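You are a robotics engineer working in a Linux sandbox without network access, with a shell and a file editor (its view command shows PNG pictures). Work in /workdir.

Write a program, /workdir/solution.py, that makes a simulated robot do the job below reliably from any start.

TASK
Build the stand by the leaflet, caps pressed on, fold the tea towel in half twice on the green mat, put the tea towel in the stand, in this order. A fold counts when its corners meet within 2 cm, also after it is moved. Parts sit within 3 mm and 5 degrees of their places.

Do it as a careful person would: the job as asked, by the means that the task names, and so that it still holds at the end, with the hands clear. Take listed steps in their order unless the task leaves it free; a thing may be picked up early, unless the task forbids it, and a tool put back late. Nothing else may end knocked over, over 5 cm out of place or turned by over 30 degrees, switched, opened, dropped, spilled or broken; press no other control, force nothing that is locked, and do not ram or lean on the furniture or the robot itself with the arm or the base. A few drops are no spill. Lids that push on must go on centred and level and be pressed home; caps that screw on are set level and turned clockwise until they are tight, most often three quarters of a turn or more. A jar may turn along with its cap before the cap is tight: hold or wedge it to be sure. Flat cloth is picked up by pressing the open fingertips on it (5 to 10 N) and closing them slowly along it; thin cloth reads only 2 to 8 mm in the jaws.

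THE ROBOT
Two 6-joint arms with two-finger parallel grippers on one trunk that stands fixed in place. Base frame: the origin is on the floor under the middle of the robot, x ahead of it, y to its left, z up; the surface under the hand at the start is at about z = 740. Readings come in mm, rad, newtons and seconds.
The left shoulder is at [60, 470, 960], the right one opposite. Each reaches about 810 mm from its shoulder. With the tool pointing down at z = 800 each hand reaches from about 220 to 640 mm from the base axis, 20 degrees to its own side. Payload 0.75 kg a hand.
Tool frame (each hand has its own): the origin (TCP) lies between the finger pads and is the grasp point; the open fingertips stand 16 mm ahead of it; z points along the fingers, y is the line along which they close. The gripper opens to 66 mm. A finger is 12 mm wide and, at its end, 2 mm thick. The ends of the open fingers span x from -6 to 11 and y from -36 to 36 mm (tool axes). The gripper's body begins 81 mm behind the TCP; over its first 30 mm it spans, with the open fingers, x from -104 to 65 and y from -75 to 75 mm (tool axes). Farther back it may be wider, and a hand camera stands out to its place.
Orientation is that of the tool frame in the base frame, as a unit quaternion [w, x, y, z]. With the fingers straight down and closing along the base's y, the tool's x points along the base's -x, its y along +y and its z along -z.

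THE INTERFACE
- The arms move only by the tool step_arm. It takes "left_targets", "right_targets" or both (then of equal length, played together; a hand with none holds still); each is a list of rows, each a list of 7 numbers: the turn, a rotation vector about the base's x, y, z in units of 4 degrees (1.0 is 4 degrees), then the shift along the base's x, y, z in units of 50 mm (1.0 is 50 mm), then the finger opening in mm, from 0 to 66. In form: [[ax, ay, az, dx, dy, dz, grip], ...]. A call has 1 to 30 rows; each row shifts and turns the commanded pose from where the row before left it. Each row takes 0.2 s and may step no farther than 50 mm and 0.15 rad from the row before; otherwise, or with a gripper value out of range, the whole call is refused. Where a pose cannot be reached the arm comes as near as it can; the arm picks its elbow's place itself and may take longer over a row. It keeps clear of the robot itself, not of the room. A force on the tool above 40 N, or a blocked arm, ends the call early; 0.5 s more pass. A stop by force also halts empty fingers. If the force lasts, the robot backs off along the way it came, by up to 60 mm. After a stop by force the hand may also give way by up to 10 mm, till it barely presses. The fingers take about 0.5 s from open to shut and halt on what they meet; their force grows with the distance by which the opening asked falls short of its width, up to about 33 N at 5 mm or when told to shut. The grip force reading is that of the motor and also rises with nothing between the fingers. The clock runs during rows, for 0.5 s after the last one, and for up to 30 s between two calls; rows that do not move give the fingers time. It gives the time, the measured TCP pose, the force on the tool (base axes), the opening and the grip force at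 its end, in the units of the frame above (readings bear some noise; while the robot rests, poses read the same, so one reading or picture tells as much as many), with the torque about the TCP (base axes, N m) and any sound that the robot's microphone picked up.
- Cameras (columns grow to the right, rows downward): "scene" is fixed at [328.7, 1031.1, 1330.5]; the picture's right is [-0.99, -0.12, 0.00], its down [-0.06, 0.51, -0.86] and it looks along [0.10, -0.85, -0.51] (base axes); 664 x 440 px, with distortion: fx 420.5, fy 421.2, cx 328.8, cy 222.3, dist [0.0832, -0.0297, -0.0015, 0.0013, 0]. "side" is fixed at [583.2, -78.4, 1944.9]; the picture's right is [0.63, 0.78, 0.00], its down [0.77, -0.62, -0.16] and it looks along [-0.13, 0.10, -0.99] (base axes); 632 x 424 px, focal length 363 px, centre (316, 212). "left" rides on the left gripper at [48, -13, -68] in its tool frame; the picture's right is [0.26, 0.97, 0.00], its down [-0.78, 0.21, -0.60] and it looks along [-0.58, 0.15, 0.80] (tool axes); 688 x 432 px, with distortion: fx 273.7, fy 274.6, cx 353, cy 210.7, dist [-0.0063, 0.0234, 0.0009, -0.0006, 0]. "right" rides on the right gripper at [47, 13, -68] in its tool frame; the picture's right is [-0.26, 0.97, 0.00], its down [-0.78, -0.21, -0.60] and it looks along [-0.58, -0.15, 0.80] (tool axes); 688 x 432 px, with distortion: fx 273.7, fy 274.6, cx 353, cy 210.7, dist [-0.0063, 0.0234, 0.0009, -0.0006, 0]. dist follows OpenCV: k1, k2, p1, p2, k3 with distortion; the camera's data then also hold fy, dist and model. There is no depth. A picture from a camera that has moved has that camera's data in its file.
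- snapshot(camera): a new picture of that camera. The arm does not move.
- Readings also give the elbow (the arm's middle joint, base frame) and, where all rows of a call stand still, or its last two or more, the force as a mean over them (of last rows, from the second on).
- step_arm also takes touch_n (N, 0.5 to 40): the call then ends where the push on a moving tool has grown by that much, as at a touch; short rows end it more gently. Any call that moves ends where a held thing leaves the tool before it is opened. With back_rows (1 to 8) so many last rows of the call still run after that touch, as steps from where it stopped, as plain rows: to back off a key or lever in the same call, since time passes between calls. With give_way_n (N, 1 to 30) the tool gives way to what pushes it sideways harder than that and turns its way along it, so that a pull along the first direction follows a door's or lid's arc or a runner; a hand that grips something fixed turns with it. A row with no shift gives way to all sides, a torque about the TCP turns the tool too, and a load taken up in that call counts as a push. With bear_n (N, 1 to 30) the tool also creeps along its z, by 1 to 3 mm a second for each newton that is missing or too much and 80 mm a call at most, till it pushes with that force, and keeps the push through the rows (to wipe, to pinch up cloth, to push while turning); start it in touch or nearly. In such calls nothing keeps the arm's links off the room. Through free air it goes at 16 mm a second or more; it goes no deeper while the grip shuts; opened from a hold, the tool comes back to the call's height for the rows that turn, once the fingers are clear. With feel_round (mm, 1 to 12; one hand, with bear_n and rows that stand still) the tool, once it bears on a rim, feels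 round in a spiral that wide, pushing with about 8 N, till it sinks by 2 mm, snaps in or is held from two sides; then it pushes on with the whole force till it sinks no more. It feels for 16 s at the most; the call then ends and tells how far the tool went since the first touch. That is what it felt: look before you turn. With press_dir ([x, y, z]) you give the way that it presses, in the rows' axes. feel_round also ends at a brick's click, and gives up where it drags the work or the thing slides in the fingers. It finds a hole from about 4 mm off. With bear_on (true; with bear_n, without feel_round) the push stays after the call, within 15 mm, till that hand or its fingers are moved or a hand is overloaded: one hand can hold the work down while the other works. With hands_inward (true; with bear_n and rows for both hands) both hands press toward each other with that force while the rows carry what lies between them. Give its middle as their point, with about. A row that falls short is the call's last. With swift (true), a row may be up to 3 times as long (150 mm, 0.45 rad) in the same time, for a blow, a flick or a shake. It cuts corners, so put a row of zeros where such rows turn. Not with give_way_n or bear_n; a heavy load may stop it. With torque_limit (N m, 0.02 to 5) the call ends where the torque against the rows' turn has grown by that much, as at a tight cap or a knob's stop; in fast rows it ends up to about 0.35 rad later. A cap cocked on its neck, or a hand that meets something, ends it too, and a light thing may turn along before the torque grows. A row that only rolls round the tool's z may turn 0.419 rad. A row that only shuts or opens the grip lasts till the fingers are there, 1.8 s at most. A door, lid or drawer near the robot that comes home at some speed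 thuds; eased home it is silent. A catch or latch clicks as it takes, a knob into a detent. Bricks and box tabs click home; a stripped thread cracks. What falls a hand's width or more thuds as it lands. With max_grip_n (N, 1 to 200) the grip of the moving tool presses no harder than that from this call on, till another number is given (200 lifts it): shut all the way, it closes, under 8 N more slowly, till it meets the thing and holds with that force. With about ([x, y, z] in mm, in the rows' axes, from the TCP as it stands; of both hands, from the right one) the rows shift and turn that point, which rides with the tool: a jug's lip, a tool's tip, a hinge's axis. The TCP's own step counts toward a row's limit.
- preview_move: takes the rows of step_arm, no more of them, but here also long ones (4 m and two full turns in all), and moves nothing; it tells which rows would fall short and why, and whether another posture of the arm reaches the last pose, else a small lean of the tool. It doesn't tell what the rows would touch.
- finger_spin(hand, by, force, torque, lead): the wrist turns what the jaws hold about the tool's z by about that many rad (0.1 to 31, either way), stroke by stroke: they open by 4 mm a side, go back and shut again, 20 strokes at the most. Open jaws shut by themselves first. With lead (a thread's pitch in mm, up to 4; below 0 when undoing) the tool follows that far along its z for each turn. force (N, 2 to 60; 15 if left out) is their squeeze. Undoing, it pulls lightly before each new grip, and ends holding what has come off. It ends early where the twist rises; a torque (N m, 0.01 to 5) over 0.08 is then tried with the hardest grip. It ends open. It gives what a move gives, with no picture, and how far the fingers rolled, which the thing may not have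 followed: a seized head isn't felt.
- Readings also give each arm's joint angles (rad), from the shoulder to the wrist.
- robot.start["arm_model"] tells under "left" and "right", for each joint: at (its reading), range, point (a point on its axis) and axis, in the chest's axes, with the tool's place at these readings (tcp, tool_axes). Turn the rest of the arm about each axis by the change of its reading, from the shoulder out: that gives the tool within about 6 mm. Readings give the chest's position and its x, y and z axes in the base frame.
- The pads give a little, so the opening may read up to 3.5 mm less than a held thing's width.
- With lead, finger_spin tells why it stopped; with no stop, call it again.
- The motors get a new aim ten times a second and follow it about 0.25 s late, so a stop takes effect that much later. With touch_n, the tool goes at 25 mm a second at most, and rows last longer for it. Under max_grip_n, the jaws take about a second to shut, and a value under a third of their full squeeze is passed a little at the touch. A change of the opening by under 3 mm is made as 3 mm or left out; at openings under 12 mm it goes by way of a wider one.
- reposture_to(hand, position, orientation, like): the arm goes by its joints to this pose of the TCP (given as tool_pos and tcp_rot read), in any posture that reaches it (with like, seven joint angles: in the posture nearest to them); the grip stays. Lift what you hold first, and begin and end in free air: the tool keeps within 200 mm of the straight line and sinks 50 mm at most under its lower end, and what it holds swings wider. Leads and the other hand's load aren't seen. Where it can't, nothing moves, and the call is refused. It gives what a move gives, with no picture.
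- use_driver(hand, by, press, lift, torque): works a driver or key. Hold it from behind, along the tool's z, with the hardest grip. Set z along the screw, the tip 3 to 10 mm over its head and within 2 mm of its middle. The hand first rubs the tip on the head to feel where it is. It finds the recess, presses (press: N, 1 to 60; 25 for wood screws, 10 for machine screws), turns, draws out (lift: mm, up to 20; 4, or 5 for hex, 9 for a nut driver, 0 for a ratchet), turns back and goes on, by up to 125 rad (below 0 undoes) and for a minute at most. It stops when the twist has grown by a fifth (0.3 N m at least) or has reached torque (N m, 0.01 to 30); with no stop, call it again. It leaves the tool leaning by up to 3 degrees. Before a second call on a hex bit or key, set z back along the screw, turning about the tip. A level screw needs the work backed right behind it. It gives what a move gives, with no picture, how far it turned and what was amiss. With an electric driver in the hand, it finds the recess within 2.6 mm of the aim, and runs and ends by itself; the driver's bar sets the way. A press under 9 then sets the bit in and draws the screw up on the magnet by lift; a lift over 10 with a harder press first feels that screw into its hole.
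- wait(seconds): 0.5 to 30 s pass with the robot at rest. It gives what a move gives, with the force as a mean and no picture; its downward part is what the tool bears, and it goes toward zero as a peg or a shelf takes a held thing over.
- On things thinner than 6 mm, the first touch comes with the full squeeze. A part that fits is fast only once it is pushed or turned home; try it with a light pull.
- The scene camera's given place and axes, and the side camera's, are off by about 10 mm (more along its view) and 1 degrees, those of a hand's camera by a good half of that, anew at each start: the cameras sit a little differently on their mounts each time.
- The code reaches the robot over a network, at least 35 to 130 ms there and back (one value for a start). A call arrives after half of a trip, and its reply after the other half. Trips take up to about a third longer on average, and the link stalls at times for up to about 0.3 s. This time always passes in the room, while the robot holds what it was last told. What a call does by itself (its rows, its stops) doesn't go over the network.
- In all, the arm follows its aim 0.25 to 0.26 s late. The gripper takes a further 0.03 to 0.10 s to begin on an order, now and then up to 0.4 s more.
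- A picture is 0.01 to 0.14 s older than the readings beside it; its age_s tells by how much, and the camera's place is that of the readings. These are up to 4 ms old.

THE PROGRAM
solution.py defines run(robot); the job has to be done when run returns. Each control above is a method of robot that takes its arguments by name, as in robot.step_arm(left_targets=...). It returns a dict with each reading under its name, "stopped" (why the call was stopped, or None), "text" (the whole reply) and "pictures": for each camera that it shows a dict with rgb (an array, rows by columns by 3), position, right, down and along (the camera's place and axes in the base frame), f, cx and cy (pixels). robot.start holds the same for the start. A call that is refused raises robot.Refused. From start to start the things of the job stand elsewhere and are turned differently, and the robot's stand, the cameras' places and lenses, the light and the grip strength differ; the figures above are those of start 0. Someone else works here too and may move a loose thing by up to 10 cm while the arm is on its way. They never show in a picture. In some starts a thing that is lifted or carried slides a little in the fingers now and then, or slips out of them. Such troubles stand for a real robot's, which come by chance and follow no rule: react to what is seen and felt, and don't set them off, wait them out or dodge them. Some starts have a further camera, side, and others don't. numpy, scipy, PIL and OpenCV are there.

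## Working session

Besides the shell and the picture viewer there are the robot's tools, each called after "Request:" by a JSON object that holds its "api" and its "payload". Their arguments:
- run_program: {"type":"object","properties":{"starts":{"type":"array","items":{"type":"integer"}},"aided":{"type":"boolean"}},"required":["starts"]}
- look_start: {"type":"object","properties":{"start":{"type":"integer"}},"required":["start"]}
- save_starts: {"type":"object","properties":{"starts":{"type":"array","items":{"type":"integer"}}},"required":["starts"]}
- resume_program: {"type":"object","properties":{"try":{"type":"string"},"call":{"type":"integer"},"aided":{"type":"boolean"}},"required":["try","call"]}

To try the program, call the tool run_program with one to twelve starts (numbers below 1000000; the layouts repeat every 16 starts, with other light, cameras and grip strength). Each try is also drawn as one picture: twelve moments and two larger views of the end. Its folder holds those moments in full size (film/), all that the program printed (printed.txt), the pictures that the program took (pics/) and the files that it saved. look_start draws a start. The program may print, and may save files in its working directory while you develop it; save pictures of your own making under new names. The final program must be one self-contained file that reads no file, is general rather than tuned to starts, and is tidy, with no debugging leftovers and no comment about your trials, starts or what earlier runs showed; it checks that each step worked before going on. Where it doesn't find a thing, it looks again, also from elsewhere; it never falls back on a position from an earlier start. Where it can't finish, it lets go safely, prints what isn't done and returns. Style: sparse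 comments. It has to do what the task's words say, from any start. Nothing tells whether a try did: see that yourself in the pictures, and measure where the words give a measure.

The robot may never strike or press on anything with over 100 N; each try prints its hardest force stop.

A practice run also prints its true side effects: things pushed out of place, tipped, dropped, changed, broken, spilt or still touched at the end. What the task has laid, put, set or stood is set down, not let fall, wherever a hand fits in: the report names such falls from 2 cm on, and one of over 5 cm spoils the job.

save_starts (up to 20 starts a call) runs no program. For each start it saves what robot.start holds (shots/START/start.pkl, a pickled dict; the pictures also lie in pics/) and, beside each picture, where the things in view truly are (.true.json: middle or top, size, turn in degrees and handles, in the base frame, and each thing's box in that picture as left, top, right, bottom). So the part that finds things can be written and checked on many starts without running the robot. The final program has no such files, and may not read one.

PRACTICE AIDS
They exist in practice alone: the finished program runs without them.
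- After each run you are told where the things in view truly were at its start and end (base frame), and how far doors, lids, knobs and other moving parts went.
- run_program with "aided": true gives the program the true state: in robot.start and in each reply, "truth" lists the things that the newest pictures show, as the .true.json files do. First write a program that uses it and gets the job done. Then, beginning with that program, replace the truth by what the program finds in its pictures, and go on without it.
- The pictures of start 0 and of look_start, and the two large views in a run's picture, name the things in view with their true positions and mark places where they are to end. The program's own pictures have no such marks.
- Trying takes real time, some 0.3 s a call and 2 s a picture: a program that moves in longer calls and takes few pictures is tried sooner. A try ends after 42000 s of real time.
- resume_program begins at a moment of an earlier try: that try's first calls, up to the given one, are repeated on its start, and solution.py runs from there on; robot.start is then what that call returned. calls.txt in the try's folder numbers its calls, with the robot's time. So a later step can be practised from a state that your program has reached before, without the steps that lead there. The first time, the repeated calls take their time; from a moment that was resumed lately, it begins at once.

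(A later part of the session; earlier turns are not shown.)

```bash
cd /workdir && grep -h BUILT runs/03[2-4]*/log.txt | awk '{printf "%s:%s ", $2, $3}'; echo; grep -h -E "SEAT" runs/033*/log.txt | cut -c1-120; cp src/g_build.py dev/g_build_075.py
python3 - <<'E'
import re
def sub(fn, *pairs):
    s=open(fn).read()
    for a,b in pairs:
        assert s.count(a)==1, (fn, a, s.count(a))
        s=s.replace(a,b)
    open(fn,'w').write(s)
open('dev/ed.py','w').write('''def sub(fn, *pairs):
    s=open(fn).read()
    for a,b in pairs:
        assert s.count(a)==1, (fn, a, s.count(a))
        s=s.replace(a,b)
    open(fn,'w').write(s)
def between(fn, a, b, new):
    s=open(fn).read(); i=s.index(a); j=len(s) if b is None else s.index(b,i+1)
    open(fn,'w').write(s[:i]+new+s[j:])
''')
exec(open('dev/ed.py').read())
sub('src/a_geom.py', ("def keep(*a):  #dev\n","def packed(rgb):  #dev\n    return cv2.imencode('.jpg', np.ascontiguousarray(rgb[..., ::-1]), [cv2.IMWRITE_JPEG_QUALITY, 95, cv2.IMWRITE_JPEG_SAMPLING_FACTOR, 0x111111])[1]  #dev\ndef keep(*a):  #dev\n"))
sub('src/b_arm.py', ("arm.name, picture, arm.errors.copy()","arm.name, {**picture, 'rgb': packed(picture['rgb']), 'tint': arm.tint}, arm.errors.copy()"),
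 ("        self.grip = OPEN\n","        self.grip, self.taken = OPEN, None\n"),
 ("        self.reply = reply  #dev\n","        self.reply = reply  #dev\n        for line in reply['text'].split('\\n'):  #dev\n            if 'sound' in line.lower() or 'heard' in line.lower(): say('   SOUND', self.calls, line)  #dev\n"))
sub('src/f_hand.py', ("        self.lower(arm, pose)\n        return self.jaws(arm, 0)","        self.lower(arm, pose)\n        arm.taken = pose\n        return self.jaws(arm, 0)"),
 ("        self.jaws(arm, min(arm.opening + by, OPEN))\n","        self.jaws(arm, min(arm.opening + by, OPEN))\n        arm.taken = None\n"),
 ("    def sink(self,",'''    def free_hands(self):
        """Puts back what the hands hold and takes them out of the way."""
        for arm in sorted(self.arms, key=lambda arm: arm.taken is not None):
            if arm.taken is not None and self.jaws(arm, 0) > 4:
                self.travel(arm, raised(arm.taken, 20))
                self.lower(arm, arm.taken)
            if arm.grip < 1:
                self.let_go(arm)
            self.rest(arm)

    def sink(self,'''))
sub('dev/lib.py', ("            if kind is None or e[0]==kind: out.append(e)\n","""            if kind is None or e[0]==kind:
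                un=lambda x: x if x.ndim==3 else cv2.imdecode(x,1)[...,::-1].copy()
                if e[0]=='shot': e[4]['rgb']=un(e[4]['rgb'])
                if e[0]=='peek': e=e[:3]+(un(e[3]),)
                out.append(e)
"""), ("        a.tint=tints(r).get(h,a.tint) if tint else a.tint\n","        a.tint=[e for e in E if e[3]==h][-1][4]['tint'] if 'tint' in pic else tints(r).get(h,a.tint) if tint else a.tint\n"))
sub('dev/devtools.py', ("r['pictures'][c]['rgb'])","packed(r['pictures'][c]['rgb']))"))
between('dev/devtools.py','def rest_pose',None,'''def run_number():
    import os
    return int(os.path.basename(os.getcwd()).split('_')[0])

def start_number():
    import os
    return int(os.path.basename(os.getcwd()).split('start')[1].split('_')[0])

def checkpoint(job, tag):
    state = {k: v for k, v in vars(job).items() if k not in ('robot', 'reply', 'left', 'right', 'arms', 'built', 'slats', 'truth')}
    state.update(built=len(job.built), left=vars(job.left), right=vars(job.right))
    pickle.dump(state, open(f'state_{job.calls}.pkl', 'wb')); say('CHECKPOINT', tag, job.calls, 't', job.clock)

def restored(cls, robot, run, call):
    class R:
        start = pickle.load(open(f'/workdir/shots/{start_number() % 16}/start.pkl', 'rb'))
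    job = cls(R); job.robot = robot
    state = pickle.load(open(f'/workdir/runs/{run:03d}_start{start_number()}/state_{call}.pkl', 'rb'))
    for arm in job.arms: vars(arm).update(state.pop(arm.name))
    vars(job).update(state); job.built = LEAFLET[:job.built]
    return job
''')
between('dev/devtools.py','def load_cal','def watch','')

G='src/g_build.py'
sub(G, ("""RIGHT_VIEWS = ((330, -430, 5), (500, -380, 5))
LEFT_SIDE, RIGHT_SIDE = ((200, 60), (900, 780)), ((180, -780), (820, -100))
""","""RIGHT_VIEWS = ((330, -430, 5), (500, -380, 5))
LEFT_SIDE, RIGHT_SIDE, BOTH_SIDES = ((200, 60), (900, 780)), ((180, -780), (820, -100)), ((180, -780), (900, 780))
"""),
("""        self.mat, self.stand, self.board, self.slats, self.caps, self.built = None, None, None, [], [], []
""","""        self.mat = self.stand = self.board = None
        self.slats, self.caps, self.built, self.capped = [], [], [], []
        self.troubled = False
"""))
between(G,"    def survey_slats(self):","    def survey_stand",'''    def survey_parts(self):
        """Finds the loose slats and caps; after a trouble they may lie anywhere."""
        shots, region = self.survey(self.left, LEFT_VIEWS), BOTH_SIDES if self.troubled else LEFT_SIDE
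        for arm, views in zip(self.arms, ((), RIGHT_VIEWS)) if self.troubled else ():
            shots += self.survey(arm, [(x, arm.side * 130, 8) for x in (600, 450, 300)] + list(views))
            self.rest(arm)
        self.slats = [slat for slat in find_slats(shots, *region)
                      if not any(lies_along(*slat[:2], self.stand @ spot, 12) for _, spot in self.built)]
        self.caps = [spot for spot in find_caps(shots, *region) if norm(apply(self.stand, CAP_SEATS)[:, :2] - spot[:2], axis=1).min() > 35]
        say('SLATS', *['%s(%d,%d,%d)%.2f' % (bar.name[0], *pose[:3, 3], merit) for bar, pose, merit in self.slats], np.array(self.caps).ravel())  #dev

    def nearer_arm(self, spot):
        return self.left if spot[1] > -20 else self.right

''')
between(G,"    def stand_shape(self):","    def measure_stand",'''    def stand_shape(self):
        corners = [apply(spot, block) for bar, spot in self.built for block in bar.shape.blocks]
        return stand_shape([(pair.min(0), pair.max(0)) for pair in corners] + [(seat - 11, seat + 11) for seat in self.capped])

''')
sub(G, ("LEFT_VIEWS = ((300","CAP_SEATS = np.array([[-DOWEL_X, y, SLATS_TOP + CAP_HEIGHT / 2] for y in (-DOWEL_Y, DOWEL_Y)])\nCARRY = {'left': TABLE + 50, 'right': BASE + WOOD_TOP + 22}\nLEFT_VIEWS = ((300"))
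between(G,"    def lay_on_swap(self","    def bring_near",'''    def lay_on_swap(self, arm, held):
        pose = frame(SWAP, rz(0 if held[0, 0] < 0 else np.pi))
        level = CARRY[arm.name] + held[2, 3]
        self.put(arm, held, pose, CARRY[arm.name], frame([410, 0.8 * arm.goal[1, 3], level], arm.goal[:3, :3]))
        return pose

    def park_board(self):
        """Takes the price board out between the dowels to a bare spot of the table."""
        arm, shots = self.right, self.survey_stand()
        pose, _ = self.measure(arm, BOARD, self.stand @ frame(axes=ACROSS) if self.board is None else self.board)
        footprint = [[x, y, 0] for x in range(-120, 121, 10) for y in (-20, 0, 20)]
        spots = [raised(self.stand @ frame([x, y, 0]), TABLE - BASE) for x, y in ((0, -190), (40, -190), (80, -190), (0, -170))]
        spot = max(spots, key=lambda spot: min(share_of(WOOD, apply(spot, footprint), shots), 0.95))
        held = self.take(arm, BOARD, pose)
        spot = spot if held[0, 0] < 0 else spot @ HALF_TURN
        between = np.abs(apply(inverse(self.stand) @ pose, BOARD.holes)[:, 0]).max() < 70
        height = BASE + 12 if between else CARRY[arm.name]
        try:
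            self.put(arm, held, spot, height, frame(at_height(spot[:3, 3], height + held[2, 3]), arm.goal[:3, :3]))
        finally:
            self.board = frame(at_height(arm.goal[:3, 3], TABLE), rz(bearing((arm.goal @ held)[:, 0])))
        self.measure_stand()

''')
sub(G, ('''    def bring_near(self, bar, pose):''','''    def bring_near(self, arm, bar, pose):'''),
 ('''as far as the table is bare."""
        arm = self.left
''','''as far as the table is bare."""
'''))
between(G,"    def pass_slat(self","    def take_to_mount",'''    def pass_slat(self, bar):
        """Lays a slat of that kind where the right hand takes it: a stray one first, else the nearest."""
        if not any(slat[0] is bar for slat in self.slats):
            self.survey_parts()
        ranks = {k: (merit < 0.75, pose[1, 3] > 130, norm(pose[:2, 3] - self.left.shoulder[:2]))
                 for k, (kind, pose, merit) in enumerate(self.slats) if kind is bar}
        if not ranks:
            raise Trouble(f'no {bar.name} was found')
        pose = self.slats.pop(min(ranks, key=ranks.get))[1]
        if norm(pose[:2, 3] - SWAP[:2]) < 30:
            return pose
        arm = self.nearer_arm(pose[:3, 3])
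        pose = self.measure(arm, bar, pose)
        for _ in range(3):
            grip = leaned(arm, tool_pose(pose[:3, 3] + TIP * UP, bearing(pose[:, 0])), pose[:3, 3], margin=0.03)
            if abs(grip[2, 1]) < np.sin(rad(13)):
                break
            pose = self.measure(arm, bar, self.bring_near(arm, bar, pose))
        pose = self.lay_on_swap(arm, self.take(arm, bar, pose))
        self.rest(arm)
        return pose

''')
sub(G, ("pose, _ = self.measure(arm, bar, guess)","pose = self.measure(arm, bar, guess)"), ("pose, _ = self.measure(arm, BOARD,","pose = self.measure(arm, BOARD,"),
 ("                return pose, shots[0]\n","                return pose\n"), (' that lies nearest to guess, and the closest picture of it."""',' that lies nearest to guess."""'),
 ("        return held, pivot_in_hand(shot, bar, held)","        if support < 0.3:\n            raise Trouble(f'a {bar.name} does not lie in the hand as it should')\n        return held, pivot_in_hand(shot, bar, held)"),
 ("self.move(arm, raised(arm.goal, BASE + WOOD_TOP + 22 + held[2, 3]","self.move(arm, raised(arm.goal, CARRY[arm.name] + held[2, 3]"))
between(G,"    def add(self, bar, spot):","    def measure_cap",'''    def add(self, count):
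        """Puts on the part that the leaflet has after so many others."""
        bar, spot = LEAFLET[count]
        if len(self.built) == count:
            self.misses = 0
            guess = self.board if bar is BOARD else self.pass_slat(bar)
            for _ in range(6):
                held, zero = self.take_to_mount(bar, guess)
                if self.mount(bar, spot, held, zero):
                    break
                if bar is BOARD:
                    self.put(self.right, held, self.right.taken @ held, CARRY['right'])
                else:
                    guess = self.lay_on_swap(self.right, held)
            else:
                raise Trouble(f'a {bar.name} does not go on its dowels')
            self.built.append((bar, spot))
        share = share_of(bar.colour, spine(bar, self.stand @ spot), self.measure_stand())
        say('BUILT', len(self.built), float(share), 'call', self.calls)  #dev
        if share < 0.3:
            self.built.pop()
            raise Trouble(f'a {bar.name} is not in its place')

''')
between(G,"    def pass_cap(self):",None,'''    def pass_cap(self):
        """Stands a cap where the right hand takes it."""
        if not self.caps:
            self.survey_parts()
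        if not self.caps:
            raise Trouble('no cap was found')
        self.caps.sort(key=lambda spot: (spot[1] > 130, norm(spot - self.left.shoulder)))
        spot = self.caps.pop(0)
        arm = self.nearer_arm(spot)
        for _ in range(4):
            pose = self.measure_cap(arm, spot)
            if pose[2, 2] > 0.9:
                break
            spot = self.turn_cap(arm, pose)
        else:
            raise Trouble('a cap does not stand upright')
        if norm(pose[:2, 3] - SWAP[:2]) > 35:
            held = self.take_upright_cap(arm, pose)
            pose = frame(SWAP + CAP_HEIGHT / 2 * UP, rz(arm.natural_heading(SWAP)))
            self.put(arm, held, pose, CARRY[arm.name] + 5)
        self.rest(arm)
        return pose[:3, 3]

    def set_cap(self, seat):
        """Fetches a cap and pushes it onto its dowel as far as the grip allows."""
        arm = self.right
        held = self.take_upright_cap(arm, self.measure_cap(arm, self.pass_cap()))
        for again in (False, True):
            if again:
                self.measure_stand()
            top = apply(self.stand, at_height(seat, RED_TOP))
            heading = arm.natural_heading(top)
            shot = self.look(arm, top, heading, 125, 14, 10, 'stub')
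            stub, overlap = match(STUB, frame(top), [shot], [red_near(shot, top - 5 * UP, 12)], [2, 2, 0, 0])
            if overlap > 0.7:
                break
        cap = shot.tool @ held
        seen, covers = match(CAP, cap, [shot], [red_near(shot, cap[:3, 3], 15)], [1, 1, 0, 0])
        say('STUB', stub[:3, 3] - top, overlap, 'in hand', (inverse(cap) @ seen)[:3, 3], covers)  #dev
        if overlap < 0.7 or covers < 0.8 or norm((seen - cap)[:3, 3]) > 1.6:
            raise Trouble('a cap or its dowel is not where it was')
        aim = frame(stub[:3, 3] + CAP_HEIGHT / 2 * UP, rz(heading - arm.side * CAMERA_TURN)) @ inverse(held)
        self.move(arm, raised(aim, 22))
        self.sink(arm, [aim], self.home_in(arm, raised(aim, 4), within=0.3), 1.0, to_goal=False)
        say('   touch', (arm.pose - aim)[:3, 3], arm.force)  #dev
        self.press(arm, [3, 5, 7, 10, 14, 18, 22, 26], aim[2, 3] - (RED_TOP - SLATS_TOP) + 1)
        self.press(arm, [2], 0)
        self.let_go(arm)

    def cap_on(self, seat):
        """The middle of the cap on that seat's dowel, if there is one."""
        try:
            centre = self.measure_cap(self.right, apply(self.stand, seat))[:3, 3]
        except Trouble:
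            return None
        say('CAPPED', centre - apply(self.stand, seat))  #dev
        return centre if norm(centre - apply(self.stand, seat)) < 18 else None

    def add_cap(self, seat):
        arm = self.right
        if not self.troubled or self.cap_on(seat) is None:
            self.set_cap(seat)
        centre = self.cap_on(seat)
        if centre is None:
            raise Trouble('a cap did not stay on its dowel')
        above = tool_pose(centre + (CAP_HEIGHT / 2 + TIP) * UP, arm.natural_heading(centre))
        self.travel(arm, raised(above, 40), raised(above, 14), opening=0)
        self.settle(arm, within=1.5, tries=3)
        self.move(arm, above, speed=30)
        self.press(arm, [5, 12, 20, 26, 30], 0)
        proud = apply(inverse(self.stand) @ arm.pose, TIP * UP)[2] - SLATS_TOP - CAP_HEIGHT
        say('PROUD', proud)  #dev
        self.move(arm, raised(arm.pose, 40), speed=60)
        self.jaws(arm, OPEN)
        if proud > 2:
            raise Trouble('a cap is not home')
        self.capped.append(seat)
        self.measure_stand()
''')
sub(G, ("        self.sink(arm, [aim], self.home_in(arm, raised(aim, 4), within=0.3), 1.0, to_goal=False)\n",
"        bias = self.home_in(arm, raised(aim, 4), within=0.3)\n        self.sink(arm, [raised(arm.goal, -4)], bias, 1.0)\n        arm.goal = aim\n"))
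open('src/i_run.py','w').write('''

# ---------------------------------------------------------------- the whole job

class Job(Folder):
    def steps(self):
        steps = [('calibrating the hands', self.prepare), ('making room', self.make_room), ('clearing the base', self.park_board)]
        steps += [(f'part {count + 1} of the stand', functools.partial(self.add, count)) for count in range(len(LEAFLET))]
        steps += [(f'cap {count + 1}', functools.partial(self.add_cap, seat)) for count, seat in enumerate(CAP_SEATS)]
        return steps + [('the first fold', self.fold_lengthwise), ('the second fold', self.fold_across), ('stowing the towel', self.stow)]

    def make_room(self):
        self.survey_stand()
        self.square_towel()
        self.free_hands()

    def attempt(self, step):
        """Runs a step; returns what went wrong, if anything did."""
        try:
            step()
        except (Trouble, self.robot.Refused) as trouble:
            say('TROUBLE', self.calls, trouble, '|', *[f.name for f in traceback.extract_tb(trouble.__traceback__)[1:]]); peek(self, 'trouble')  #dev
            return trouble
        return None

    def work(self, steps):
        for done, (name, step) in enumerate(steps):
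            for self.troubled in (False, True, True, True):
                trouble = self.attempt(step)
                if trouble is None:
                    break
                self.slats, self.caps = [], []
                self.attempt(self.free_hands)
            else:
                print(f'Stopped at {name}: {trouble}. Not done: {", ".join(name for name, _ in steps[done:])}.')
                return
            checkpoint(self, name)  #dev


def run(robot):
    job = Job(robot)
    job.work(job.steps())
''')
T='src/h_towel.py'
sub(T, ("        peek(self, 'laid1')  #dev\n        return edge\n","        peek(self, 'laid1')  #dev\n        self.strip = edge @ frame([-HALF_WIDTH, 0, 0])\n        self.free_hands()\n"),
 ("def fold_across(self, edge):","def fold_across(self):"), ("self.slide(edge @ frame([-HALF_WIDTH, 0, 0]), turned","self.slide(self.strip, turned"),
 ("        for arm in self.arms: self.shoot(arm, 'low')  #dev\n",""),
 ("self.far_corners(edge, (16, 30), 40, 'edge')","self.far_corners(edge, (16, 30), 16 if look and shares.min() > 0.45 else 40, 'edge')"),
 ("        return far, side","        self.open_end, self.corner_side = far, side\n\n    def stow(self):\n        pass"))
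open('dev/e36.py','w').write('''def run(robot):
    try:
        job = Job(robot)
        steps = job.steps()[:-2]
        def extra():
            job.survey(job.right, RIGHT_VIEWS); job.rest(job.right)
        steps.insert(-1, ('extra', extra)); steps.insert(7, ('extra', extra))
        job.work(steps)
    except Exception:
        say(traceback.format_exc())
''')
E
tail -c 200 src/h_towel.py; python3 dev/build.py dev/devtools.py dev/e36.py; python3 -m pyflakes solution.py 2>&1 | head; cd dev; python3 -c "
from lib import *
print(len(packed(start(0)['pictures']['left']['rgb'])))"; grep -n "Refused" ../runs/*/log.txt | head -3
```

```text
1:1.0 2:1.0 1:1.0 2:1.0 3:1.0 4:1.0 5:1.0 6:1.0 7:1.0 1:1.0 2:1.0 3:1.0 4:1.0 5:1.0 6:1.0 7:1.0 8:1.0 1:1.0 2:1.0 3:1.0 4:1.0 5:1.0 6:1.0 7:1.0 8:1.0 1:1.0 2:1.0 3:1.0 4:1.0 5:1.0 6:1.0 7:1.0 1:1.0 2:1.0 3:1.0 9:0.82 3:1.0 
SEAT [ 0.33 -0.24] [-1.5  0.4  3.9] [0.9  0.39 0.05]
c = peek(self, 'fold2'); say('FOLD2', *([] if c is None else [apply(inverse(corner), c).round().tolist()]))  #dev
        self.open_end, self.corner_side = far, side

    def stow(self):
        pass
python3.13: No module named pyflakes
104463
../runs/060_start12/log.txt:37:    raise Refused(got["refused"])
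../runs/060_start12/log.txt:38:Refused: it found no way there; nothing moved
```

```bash
cd /workdir && python3 - <<'E'
exec(open('dev/ed.py').read())
sub('src/g_build.py', ("""            self.board = frame(at_height(arm.goal[:3, 3], TABLE), rz(bearing((arm.goal @ held)[:, 0])))
""","""            level = BASE if apply(inverse(self.stand), arm.goal[:3, 3])[1] > -113 else TABLE
            self.board = frame(at_height(arm.goal[:3, 3], level), rz(bearing((arm.goal @ held)[:, 0])))
"""))
E
python3 dev/build.py dev/devtools.py dev/e36.py
```

```text
(no output)
```

Request:
{"api": "run_program", "payload": {"starts": [28,25,22,27], "aided": true}}

```text
start 28: the program ran to its end; ended at 1239 s after 775 calls; force stops 0; side effects: none; picture: runs/076_start28/film.png
truly, at the start (base frame, mm): stand middle [481.0, -457.0, 779.0], turned -79.0 degrees; long slat middle [315.0, 302.0, 745.0], turned 96.0 degrees; long slat middle [391.0, 348.0, 754.0], turned -82.0 degrees; long slat middle [434.0, 354.0, 754.0], turned -82.0 degrees; long slat middle [476.0, 360.0, 754.0], turned -82.0 degrees; short slat middle [513.0, 406.0, 754.0], turned -82.0 degrees; short slat middle [555.0, 412.0, 754.0], turned -82.0 degrees; short slat middle [597.0, 418.0, 754.0], turned -82.0 degrees; short slat middle [680.0, 393.0, 751.0], turned -69.0 degrees; price board middle [481.0, -457.0, 778.0], turned -79.0 degrees; dowel cap middle [575.0, 238.0, 758.0], turned -51.0 degrees; dowel cap middle [651.0, 239.0, 758.0], turned 46.0 degrees; tea towel middle [481.0, -37.0, 741.0], its own corners [[408.0, 201.0, 757.0], [288.0, -178.0, 741.0], [550.0, -270.0, 741.0], [668.0, 111.0, 741.0]], 100% lying open; green mat top [485.0, -70.0, 740.0], turned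 -90.0 degrees; stand top [481.0, -457.0, 752.0], turned -79.0 degrees; slat board middle [497.0, 363.0, 744.0], turned -82.0 degrees
truly, at the end (base frame, mm): stand middle [461.0, -460.0, 779.0], turned -76.0 degrees; long slat middle [486.0, -557.0, 757.0], turned -166.0 degrees; long slat middle [438.0, -362.0, 757.0], turned 13.0 degrees; long slat middle [486.0, -556.0, 779.0], turned 13.0 degrees; long slat middle [346.0, -7.0, 750.0], turned 0.0 degrees; short slat middle [588.0, -430.0, 768.0], turned 103.0 degrees; short slat middle [335.0, -491.0, 768.0], turned 104.0 degrees; short slat middle [597.0, 418.0, 754.0], turned -82.0 degrees; short slat middle [680.0, 393.0, 751.0], turned -69.0 degrees; price board middle [516.0, -644.0, 766.0], turned -170.0 degrees; dowel cap middle [575.0, 238.0, 758.0], turned -51.0 degrees; dowel cap middle [651.0, 239.0, 758.0], turned 46.0 degrees; tea towel middle [405.0, -47.0, 740.0], its own corners [[278.0, 154.0, 725.0], [264.0, -228.0, 724.0], [532.0, -251.0, 741.0], [542.0, 144.0, 741.0]], 100% lying open; green mat top [485.0, -70.0, 740.0], turned -90.0 degrees; stand top [461.0, -460.0, 752.0], turned -76.0 degrees; slat board middle [497.0, 363.0, 744.0], turned -82.0 degrees
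Stopped at part 6 of the stand: a long slat is not where it was. Not done: part 6 of the stand, part 7 of the stand, part 8 of the stand, part 9 of the stand, cap 1, cap 2, extra, the first fold.

start 25: the program ran to its end; ended at 945 s after 573 calls; force stops 0; side effects: stand header on the floor; picture: runs/076_start25/film.png
truly, at the start (base frame, mm): stand middle [501.0, -383.0, 779.0], turned -77.0 degrees; long slat middle [338.0, 394.0, 754.0], turned -93.0 degrees; long slat middle [381.0, 392.0, 754.0], turned -93.0 degrees; long slat middle [423.0, 390.0, 754.0], turned -93.0 degrees; long slat middle [466.0, 388.0, 754.0], turned -93.0 degrees; short slat middle [511.0, 426.0, 754.0], turned -93.0 degrees; short slat middle [754.0, 363.0, 745.0], turned 103.0 degrees; short slat middle [596.0, 421.0, 754.0], turned -93.0 degrees; short slat middle [639.0, 419.0, 754.0], turned -93.0 degrees; price board middle [501.0, -383.0, 778.0], turned -77.0 degrees; dowel cap middle [548.0, 357.0, 758.0], turned 177.0 degrees; dowel cap middle [642.0, 241.0, 758.0], turned -170.0 degrees; tea towel middle [525.0, -4.0, 741.0], its own corners [[364.0, 190.0, 741.0], [401.0, -208.0, 741.0], [677.0, -194.0, 741.0], [640.0, 206.0, 741.0]], 100% lying open; green mat top [485.0, -20.0, 740.0], turned -90.0 degrees; stand top [501.0, -383.0, 752.0], turned -77.0 degrees; slat board middle [488.0, 387.0, 744.0], turned -93.0 degrees
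truly, at the end (base frame, mm): stand middle [369.0, -486.0, 779.0], turned -115.0 degrees; long slat middle [326.0, -576.0, 757.0], turned -25.0 degrees; long slat middle [411.0, -396.0, 758.0], turned -25.0 degrees; long slat middle [327.0, -576.0, 779.0], turned -25.0 degrees; long slat middle [344.0, 13.0, 747.0], turned -2.0 degrees; short slat middle [487.0, -541.0, 769.0], turned 65.0 degrees; short slat middle [754.0, 363.0, 745.0], turned 103.0 degrees; short slat middle [251.0, -431.0, 768.0], turned 65.0 degrees; short slat middle [639.0, 419.0, 754.0], turned -93.0 degrees; price board middle [322.0, -1361.0, 7.0], turned -21.0 degrees; dowel cap middle [548.0, 357.0, 758.0], turned 177.0 degrees; dowel cap middle [642.0, 241.0, 758.0], turned -170.0 degrees; tea towel middle [411.0, 2.0, 741.0], its own corners [[261.0, 202.0, 729.0], [281.0, -198.0, 741.0], [557.0, -193.0, 741.0], [534.0, 208.0, 741.0]], 100% lying open; green mat top [485.0, -20.0, 740.0], turned -90.0 degrees; stand top [369.0, -486.0, 752.0], turned -115.0 degrees; slat board middle [488.0, 387.0, 744.0], turned -93.0 degrees
Stopped at part 6 of the stand: a long slat is not where it was. Not done: part 6 of the stand, part 7 of the stand, part 8 of the stand, part 9 of the stand, cap 1, cap 2, extra, the first fold.

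start 22: the program ran to its end; ended at 1203 s after 731 calls; force stops 0; side effects: none; picture: runs/076_start22/film.png
truly, at the start (base frame, mm): stand middle [431.0, -323.0, 779.0], turned -76.0 degrees; long slat middle [296.0, 456.0, 754.0], turned -89.0 degrees; long slat middle [339.0, 457.0, 754.0], turned -89.0 degrees; long slat middle [382.0, 378.0, 754.0], turned 90.0 degrees; long slat middle [424.0, 458.0, 754.0], turned -89.0 degrees; short slat middle [467.0, 499.0, 754.0], turned -89.0 degrees; short slat middle [513.0, 545.0, 754.0], turned 90.0 degrees; short slat middle [552.0, 500.0, 754.0], turned -89.0 degrees; short slat middle [674.0, 524.0, 745.0], turned 80.0 degrees; price board middle [431.0, -323.0, 778.0], turned -76.0 degrees; dowel cap middle [503.0, 283.0, 751.0], turned 13.0 degrees; dowel cap middle [606.0, 349.0, 758.0], turned -93.0 degrees; tea towel middle [361.0, 25.0, 740.0], its own corners [[247.0, 251.0, 741.0], [213.0, -147.0, 708.0], [467.0, -194.0, 741.0], [520.0, 204.0, 741.0]], 100% lying open; green mat top [435.0, 30.0, 740.0], turned -90.0 degrees; stand top [431.0, -323.0, 752.0], turned -76.0 degrees; slat board middle [446.0, 459.0, 744.0], turned -89.0 degrees
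truly, at the end (base frame, mm): stand middle [430.0, -325.0, 779.0], turned -75.0 degrees; long slat middle [455.0, -421.0, 757.0], turned 15.0 degrees; long slat middle [404.0, -229.0, 757.0], turned 15.0 degrees; long slat middle [455.0, -422.0, 779.0], turned -165.0 degrees; long slat middle [403.0, -228.0, 779.0], turned 15.0 degrees; short slat middle [555.0, -292.0, 768.0], turned 105.0 degrees; short slat middle [303.0, -359.0, 768.0], turned -75.0 degrees; short slat middle [555.0, -292.0, 790.0], turned 105.0 degrees; short slat middle [304.0, -359.0, 790.0], turned 105.0 degrees; price board middle [555.0, -291.0, 822.0], turned -75.0 degrees; dowel cap middle [235.0, -495.0, 750.0], turned 119.0 degrees; dowel cap middle [301.0, -456.0, 751.0], turned 121.0 degrees; tea towel middle [324.0, 62.0, 736.0], its own corners [[220.0, 288.0, 732.0], [232.0, -108.0, 668.0], [433.0, -128.0, 741.0], [486.0, 222.0, 741.0]], 84% lying open; green mat top [435.0, 30.0, 740.0], turned -90.0 degrees; stand top [430.0, -325.0, 752.0], turned -75.0 degrees; slat board middle [446.0, 459.0, 744.0], turned -89.0 degrees
Stopped at cap 1: no cap was found. Not done: cap 1, cap 2, extra, the first fold.

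start 27: the program ran to its end; ended at 190 s after 133 calls; force stops 0; side effects: none; picture: runs/076_start27/film.png
truly, at the start (base frame, mm): stand middle [446.0, -311.0, 779.0], turned -92.0 degrees; long slat middle [307.0, 431.0, 754.0], turned -80.0 degrees; long slat middle [349.0, 439.0, 754.0], turned -80.0 degrees; long slat middle [391.0, 447.0, 754.0], turned -80.0 degrees; long slat middle [433.0, 454.0, 754.0], turned -80.0 degrees; short slat middle [468.0, 502.0, 754.0], turned -80.0 degrees; short slat middle [510.0, 509.0, 754.0], turned -80.0 degrees; short slat middle [552.0, 517.0, 754.0], turned -80.0 degrees; short slat middle [639.0, 469.0, 751.0], turned -72.0 degrees; price board middle [446.0, -311.0, 778.0], turned -92.0 degrees; dowel cap middle [578.0, 361.0, 758.0], turned 63.0 degrees; dowel cap middle [614.0, 301.0, 749.0], turned -111.0 degrees; tea towel middle [456.0, 2.0, 741.0], its own corners [[274.0, 176.0, 741.0], [357.0, -210.0, 762.0], [628.0, -169.0, 741.0], [547.0, 223.0, 741.0]], 100% lying open; green mat top [435.0, 30.0, 740.0], turned -90.0 degrees; stand top [446.0, -311.0, 752.0], turned -92.0 degrees; slat board middle [455.0, 458.0, 744.0], turned -80.0 degrees
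truly, at the end (base frame, mm): stand middle [446.0, -311.0, 779.0], turned -92.0 degrees; long slat middle [307.0, 431.0, 754.0], turned -80.0 degrees; long slat middle [349.0, 439.0, 754.0], turned -80.0 degrees; long slat middle [391.0, 447.0, 754.0], turned -80.0 degrees; long slat middle [433.0, 454.0, 754.0], turned -80.0 degrees; short slat middle [468.0, 502.0, 754.0], turned -80.0 degrees; short slat middle [510.0, 509.0, 754.0], turned -80.0 degrees; short slat middle [552.0, 517.0, 754.0], turned -80.0 degrees; short slat middle [639.0, 469.0, 751.0], turned -72.0 degrees; price board middle [395.0, -288.0, 759.0], turned -79.0 degrees; dowel cap middle [578.0, 361.0, 758.0], turned 63.0 degrees; dowel cap middle [614.0, 301.0, 749.0], turned -111.0 degrees; tea towel middle [395.0, 38.0, 741.0], its own corners [[238.0, 235.0, 741.0], [273.0, -163.0, 741.0], [541.0, -156.0, 741.0], [515.0, 245.0, 741.0]], 100% lying open; green mat top [435.0, 30.0, 740.0], turned -90.0 degrees; stand top [446.0, -311.0, 752.0], turned -92.0 degrees; slat board middle [455.0, 458.0, 744.0], turned -80.0 degrees
Stopped at clearing the base: a price board is not where it was. Not done: clearing the base, part 1 of the stand, part 2 of the stand, part 3 of the stand, part 4 of the stand, extra, part 5 of the stand, part 6 of the stand, part 7 of the stand, part 8 of the stand, part 9 of the stand, cap 1, cap 2, extra, the first fold.
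```

```bash
cd /workdir/dev; ./lg.sh "TROUBLE|PROUD|CAPPED|SLID|laid1|CHECKPOINT (the|extra)|TURN|SOUND" 076 | sed 's/; the commanded.*//'
```

```text
== 076_start22
CHECKPOINT extra 290 t 494.1
TURN [ 0.27 -0.15  0.95]
TROUBLE 555 a cap did not stay on its dowel | add_cap
CAPPED [-23.03  -2.61 -56.22]
TROUBLE 650 a cap did not stay on its dowel | add_cap
CAPPED [-23.38  -2.86 -55.17]
TROUBLE 689 no cap was found | add_cap set_cap pass_cap
CAPPED [-23.22  -2.72 -55.47]
TROUBLE 728 no cap was found | add_cap set_cap pass_cap
== 076_start25
SLID
SLID
CHECKPOINT extra 353 t 582.3
   SOUND 445 heard: thud
   SOUND 447 heard: thud
TROUBLE 456 the stand was not found | add mount measure_stand
TROUBLE 498 a long slat is not where it was | add pass_slat measure
TROUBLE 534 a long slat is not where it was | add pass_slat measure
TROUBLE 570 a long slat is not where it was | add pass_slat measure
== 076_start27
TROUBLE 94 a price board is not where it was | park_board measure
TROUBLE 106 a price board is not where it was | park_board measure
TROUBLE 118 a price board is not where it was | park_board measure
TROUBLE 130 a price board is not where it was | park_board measure
== 076_start28
CHECKPOINT extra 303 t 500.1
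SLID
SLID
SLID
SLID
TROUBLE 658 a long slat does not go on its dowels | add
TROUBLE 700 the right hand missed a long slat | add take_to_mount take
TROUBLE 736 a long slat is not where it was | add pass_slat measure
TROUBLE 772 a long slat is not where it was | add take_to_mount measure
```

```bash
cd /workdir; sed -n '/CHECKPOINT part 5/,/TROUBLE 456/p' runs/076_start25/log.txt | grep -v -E "settle|home " | cut -c1-170 | head -70
```

```text
CHECKPOINT part 5 of the stand 402 t 660.3
   shot 404 left bar t 662.8 [481.57 385.58 879.68]
BAR long slat [464.53 384.57 750.06] -93.32 0.99 1
TAKE left long slat 16.7 [-1.95  2.63 18.8 ] [-0.  0.]
   shot 416 right bar t 687.4 [351.27  18.41 868.43]
BAR long slat [344.64   9.96 742.4 ] 179.6 0.92 1
TAKE right long slat 16.7 [-0.49  2.35 18.38] [-0.  0.]
   shot 423 right ref t 697.4 [344.17   7.81 760.8 ]
HELD [-0.49  0.73 18.41] -0.67 [ 0.02 -0.01] 0.62749356
      pivot 2.44 0.49
   shot 425 right check t 701.5 [ 371.   -351.18  906.12]
   check 0.8664635 [-0.29  0.05  0.07]
   shot 427 right hover t 703.6 [ 463.21 -291.    846.45]
      pivot 2.44 0.55
   shot 435 right engaged t 714.9 [ 467.97 -291.18  825.61]
      pivot 2.56 0.66
PECK long slat [-0.5  0.   0. ] [-6.37 -5.6 ] [-0.82 -1.25  4.09 -0.82 -0.4   4.84] [-0.51 -1.37 -6.36 -0.51 -0.48 -5.58]
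   press 6 [ 2.9   1.65 -0.1 ] [ 0.17 -0.64  0.22] [ 4.2  1.5 11.7]
   press 10 [ 2.94  1.72 -0.21] [ 0.28 -0.75  0.21] [ 4.   1.9 13.8]
SEAT [ 7.13 11.11] [ 4.   1.9 13.8] [ 2.56 -0.08  9.12]
   shot 440 right lifted t 722.7 [ 464.46 -292.7   848.94]
      pivot 4.64 0.87
   shot 442 right stand t 725.0 [ 358.23 -350.45  942.02]
   shot 444 right stand t 728.9 [ 603.48 -455.58  940.47]
STAND [ 489.99 -385.24  753.23] 9.71 0.09083821 moved [0.67 2.69 0.04] [-0.   -0.   -2.14]
   SOUND 445 heard: thud
   shot 446 right survey t 732.8 [ 343.02 -430.05 1040.11]
   SOUND 447 heard: thud
   shot 448 right survey t 735.0 [ 509.73 -380.4  1040.54]
   shot 450 right stand t 739.0 [275.2  -42.16 940.85]
   shot 452 right stand t 742.9 [ 502.85 -182.55  939.53]
STAND [397.09 -95.01 751.37] 0.84 0.21 moved [-4.13  3.31  0.06] [-0.    0.   -2.17]
   shot 454 right survey t 746.6 [ 339.48 -432.51 1041.83]
   shot 456 right survey t 748.8 [ 508.53 -380.2  1042.09]
TROUBLE 456 the stand was not found | add mount measure_stand
```

```bash
cd /workdir && sed -n '/CHECKPOINT part 5/,/TROUBLE 700/p' runs/076_start28/log.txt | grep -E "PECK|pivot|SLID|HELD|TAKE|SEAT|TROUBLE" | cut -c1-150 | head -60; grep -h PECK runs/076_start2[258]/log.txt | cut -c6-60 | awk '{printf "%s | ", $0} NR%3==0 {print ""}'
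```

```text
TAKE left long slat 16.8 [ 0.43  2.09 18.44] [-0.  0.]
TAKE right long slat 16.8 [-4.66  6.67 18.78] [-0.  0.]
HELD [-4.66 -0.35 18.84] -0.1 [0.11 0.  ] 0.7380271
      pivot 0.24 0.49
      pivot 0.24 0.52
      pivot -3.24 0.57
PECK long slat [-0.5  0.   0. ] [  3.04 -13.85] [-0.02  0.46  4.97 -0.02  0.14  4.86] [ -1.13   0.21   3.    -1.69   0.49 -13.94]
      pivot -3.72 0.6
      pivot -3.72 0.6
      pivot -2.96 0.6
PECK long slat [-0.5  0.   0. ] [3.11 2.73] [ 0.56 -0.18  3.86  0.55 -0.12  3.14] [0.94 0.38 3.16 0.94 0.34 2.77]
      pivot -3.68 0.63
      pivot -2.92 0.59
SLID
TAKE right long slat 16.8 [-4.    5.45 19.84] [-0.  0.]
HELD [-4.   -0.41 19.89] -0.11 [-0.07  0.  ] 0.83322245
      pivot -0.0 0.48
      pivot 1.16 0.6
SLID
TAKE right long slat 16.8 [-4.15  6.88 16.8 ] [-0.  0.]
HELD [-4.15 -0.28 16.87] -0.26 [0.24 0.  ] 0.84313715
      pivot 0.08 0.48
      pivot 0.04 0.52
      pivot -2.76 0.59
PECK long slat [-2.2  0.   0. ] [  3.98 -12.57] [1.8  0.74 4.38 1.8  1.22 3.75] [  0.53   0.73   4.01  -0.01   2.61 -12.59]
      pivot -3.32 0.59
      pivot -1.48 0.64
SLID
TAKE right long slat 16.8 [-3.49  6.47 19.42] [-0.  0.]
HELD [-3.49 -0.4  19.46] -0.16 [0.22 0.  ] 0.6169606
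      pivot 0.52 0.48
      pivot 0.36 0.53
      pivot -2.4 0.48
PECK long slat [0.  1.7 0. ] [ -2.16 -14.96] [ 0.1  -2.71  4.84  0.07 -0.74  1.34] [  6.93  -1.98  -1.84   6.57   2.85 -14.67]
      pivot -2.6 0.5
      pivot -1.92 0.55
SLID
TAKE right long slat 16.8 [-4.82  6.37 19.12] [-0.  0.]
HELD [-4.82 -0.46 19.16] -0.2 [0.19 0.  ] 0.85531026
      pivot -0.0 0.48
      pivot -0.16 0.53
      pivot -2.92 0.53
PECK long slat [ 0.  -1.7  0. ] [  3.61 -10.88] [0.44 1.3  3.48 0.44 2.24 4.29] [ -1.06   1.28   3.57  -1.47   2.96 -10.96]
      pivot -3.24 0.58
      pivot -3.2 0.59
      pivot -7.12 0.59
PECK long slat [1.5 0.  0. ] [  4.08 -15.83] [-1.35 -0.28  5.3  -1.35  1.21  4.35] [ -0.78  -0.44   4.05  -1.56   2.13 -15.92]
      pivot -8.12 0.57
TAKE right long slat 16.8 [-2.23  6.29 19.37] [-0.  0.]
HELD [-2.23 -0.3  19.42] 0.21 [-0.02  0.  ] 0.7604678
      pivot 0.12 0.49
      pivot -0.08 0.5
      pivot -0.24 0.53
PECK long slat [-2.  2.  0.] [3.9  0.17] [ 2.25 -2.29  6.14  2.24 -0.81  4.94] [ 4.65 -1.56  4.12  4.62 -0.03  0.38]
      pivot -1.12 0.57
      pivot -1.12 0.57
      pivot -1.4 0.56
PECK long slat [-2. -2.  0.] [ 3.53 -0.08] [2.34 2.28 5.55 2.34 2.28 4.6 ] [4.51 2.95 3.74 4.48 2.94 0.13]
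      pivot -2.48 0.54
      pivot -2.4 0.54
long slat [-0.5  0.   0. ] [-6.67 -7.62] [-0.06 -0.37   | long slat [-0.5  0.   0. ] [-7.52 -6.39] [1.03 0.5  5.5 | short slat [-0.5  0.   0. ] [-4.   -4.99] [ 0.36 -0.13  | 
short slat [-0.5  0.   0. ] [-6.68 -7.38] [-0.24 -0.67  | long slat [-0.5  0.   0. ] [-5.48 -4.93] [ 0.32  0.34   | long slat [-0.5  0.   0. ] [-7.03 -5.98] [-0.26 -0.04   | 
short slat [-0.5  0.   0. ] [-6.39 -8.28] [-0.28  0.3   | short slat [-0.5  0.   0. ] [-6.73 -5.  ] [0.36 0.45 2. | price board [-0.5  0.   0. ] [-8.88 -6.87] [ 0.33  0.23 | 
long slat [-0.5  0.   0. ] [-6.9  -6.94] [-0.09  0.41   | long slat [-0.5  0.   0. ] [-9.39 -0.25] [0.54 0.55 4.3 | long slat [-0.5  0.   0. ] [-8.31 -6.34] [0.55 0.   4.6 | 
short slat [-0.5  0.   0. ] [-5.18 -7.18] [-0.01  0.5   | short slat [-0.5  0.   0. ] [-6.22 -7.34] [ 0.17 -0.89  | long slat [-0.5  0.   0. ] [-6.56 -6.35] [-0.04 -0.7    | 
long slat [-0.5  0.   0. ] [-6.37 -5.6 ] [-0.82 -1.25   | long slat [-0.5  0.   0. ] [-11.63   1.19] [0.31 0.11 5 | long slat [-0.5  0.   0. ] [-7.73 -6.21] [ 0.02 -0.94   | 
long slat [-0.5  0.   0. ] [-3.42 -9.05] [0.03 0.19 4.7 | short slat [-0.5  0.   0. ] [-5.38 -6.59] [-0.12 -0.26  | short slat [-0.5  0.   0. ] [-6.03 -5.3 ] [ 0.03 -1.75  | 
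long slat [-0.5  0.   0. ] [-4.35 -6.1 ] [ 1.94 -0.15   | long slat [-0.5  0.   0. ] [  3.04 -13.85] [-0.02  0.46 | long slat [-0.5  0.   0. ] [3.11 2.73] [ 0.56 -0.18  3. | 
long slat [-2.2  0.   0. ] [  3.98 -12.57] [1.8  0.74 4 | long slat [0.  1.7 0. ] [ -2.16 -14.96] [ 0.1  -2.71  4 | long slat [ 0.  -1.7  0. ] [  3.61 -10.88] [0.44 1.3  3 | 
long slat [1.5 0.  0. ] [  4.08 -15.83] [-1.35 -0.28  5 | long slat [-2.  2.  0.] [3.9  0.17] [ 2.25 -2.29  6.14  | long slat [-2. -2.  0.] [ 3.53 -0.08] [2.34 2.28 5.55 2 | 
long slat [-0.5  0.   0. ] [-0.29 -7.26] [0.66 0.41 5.8 | 
```

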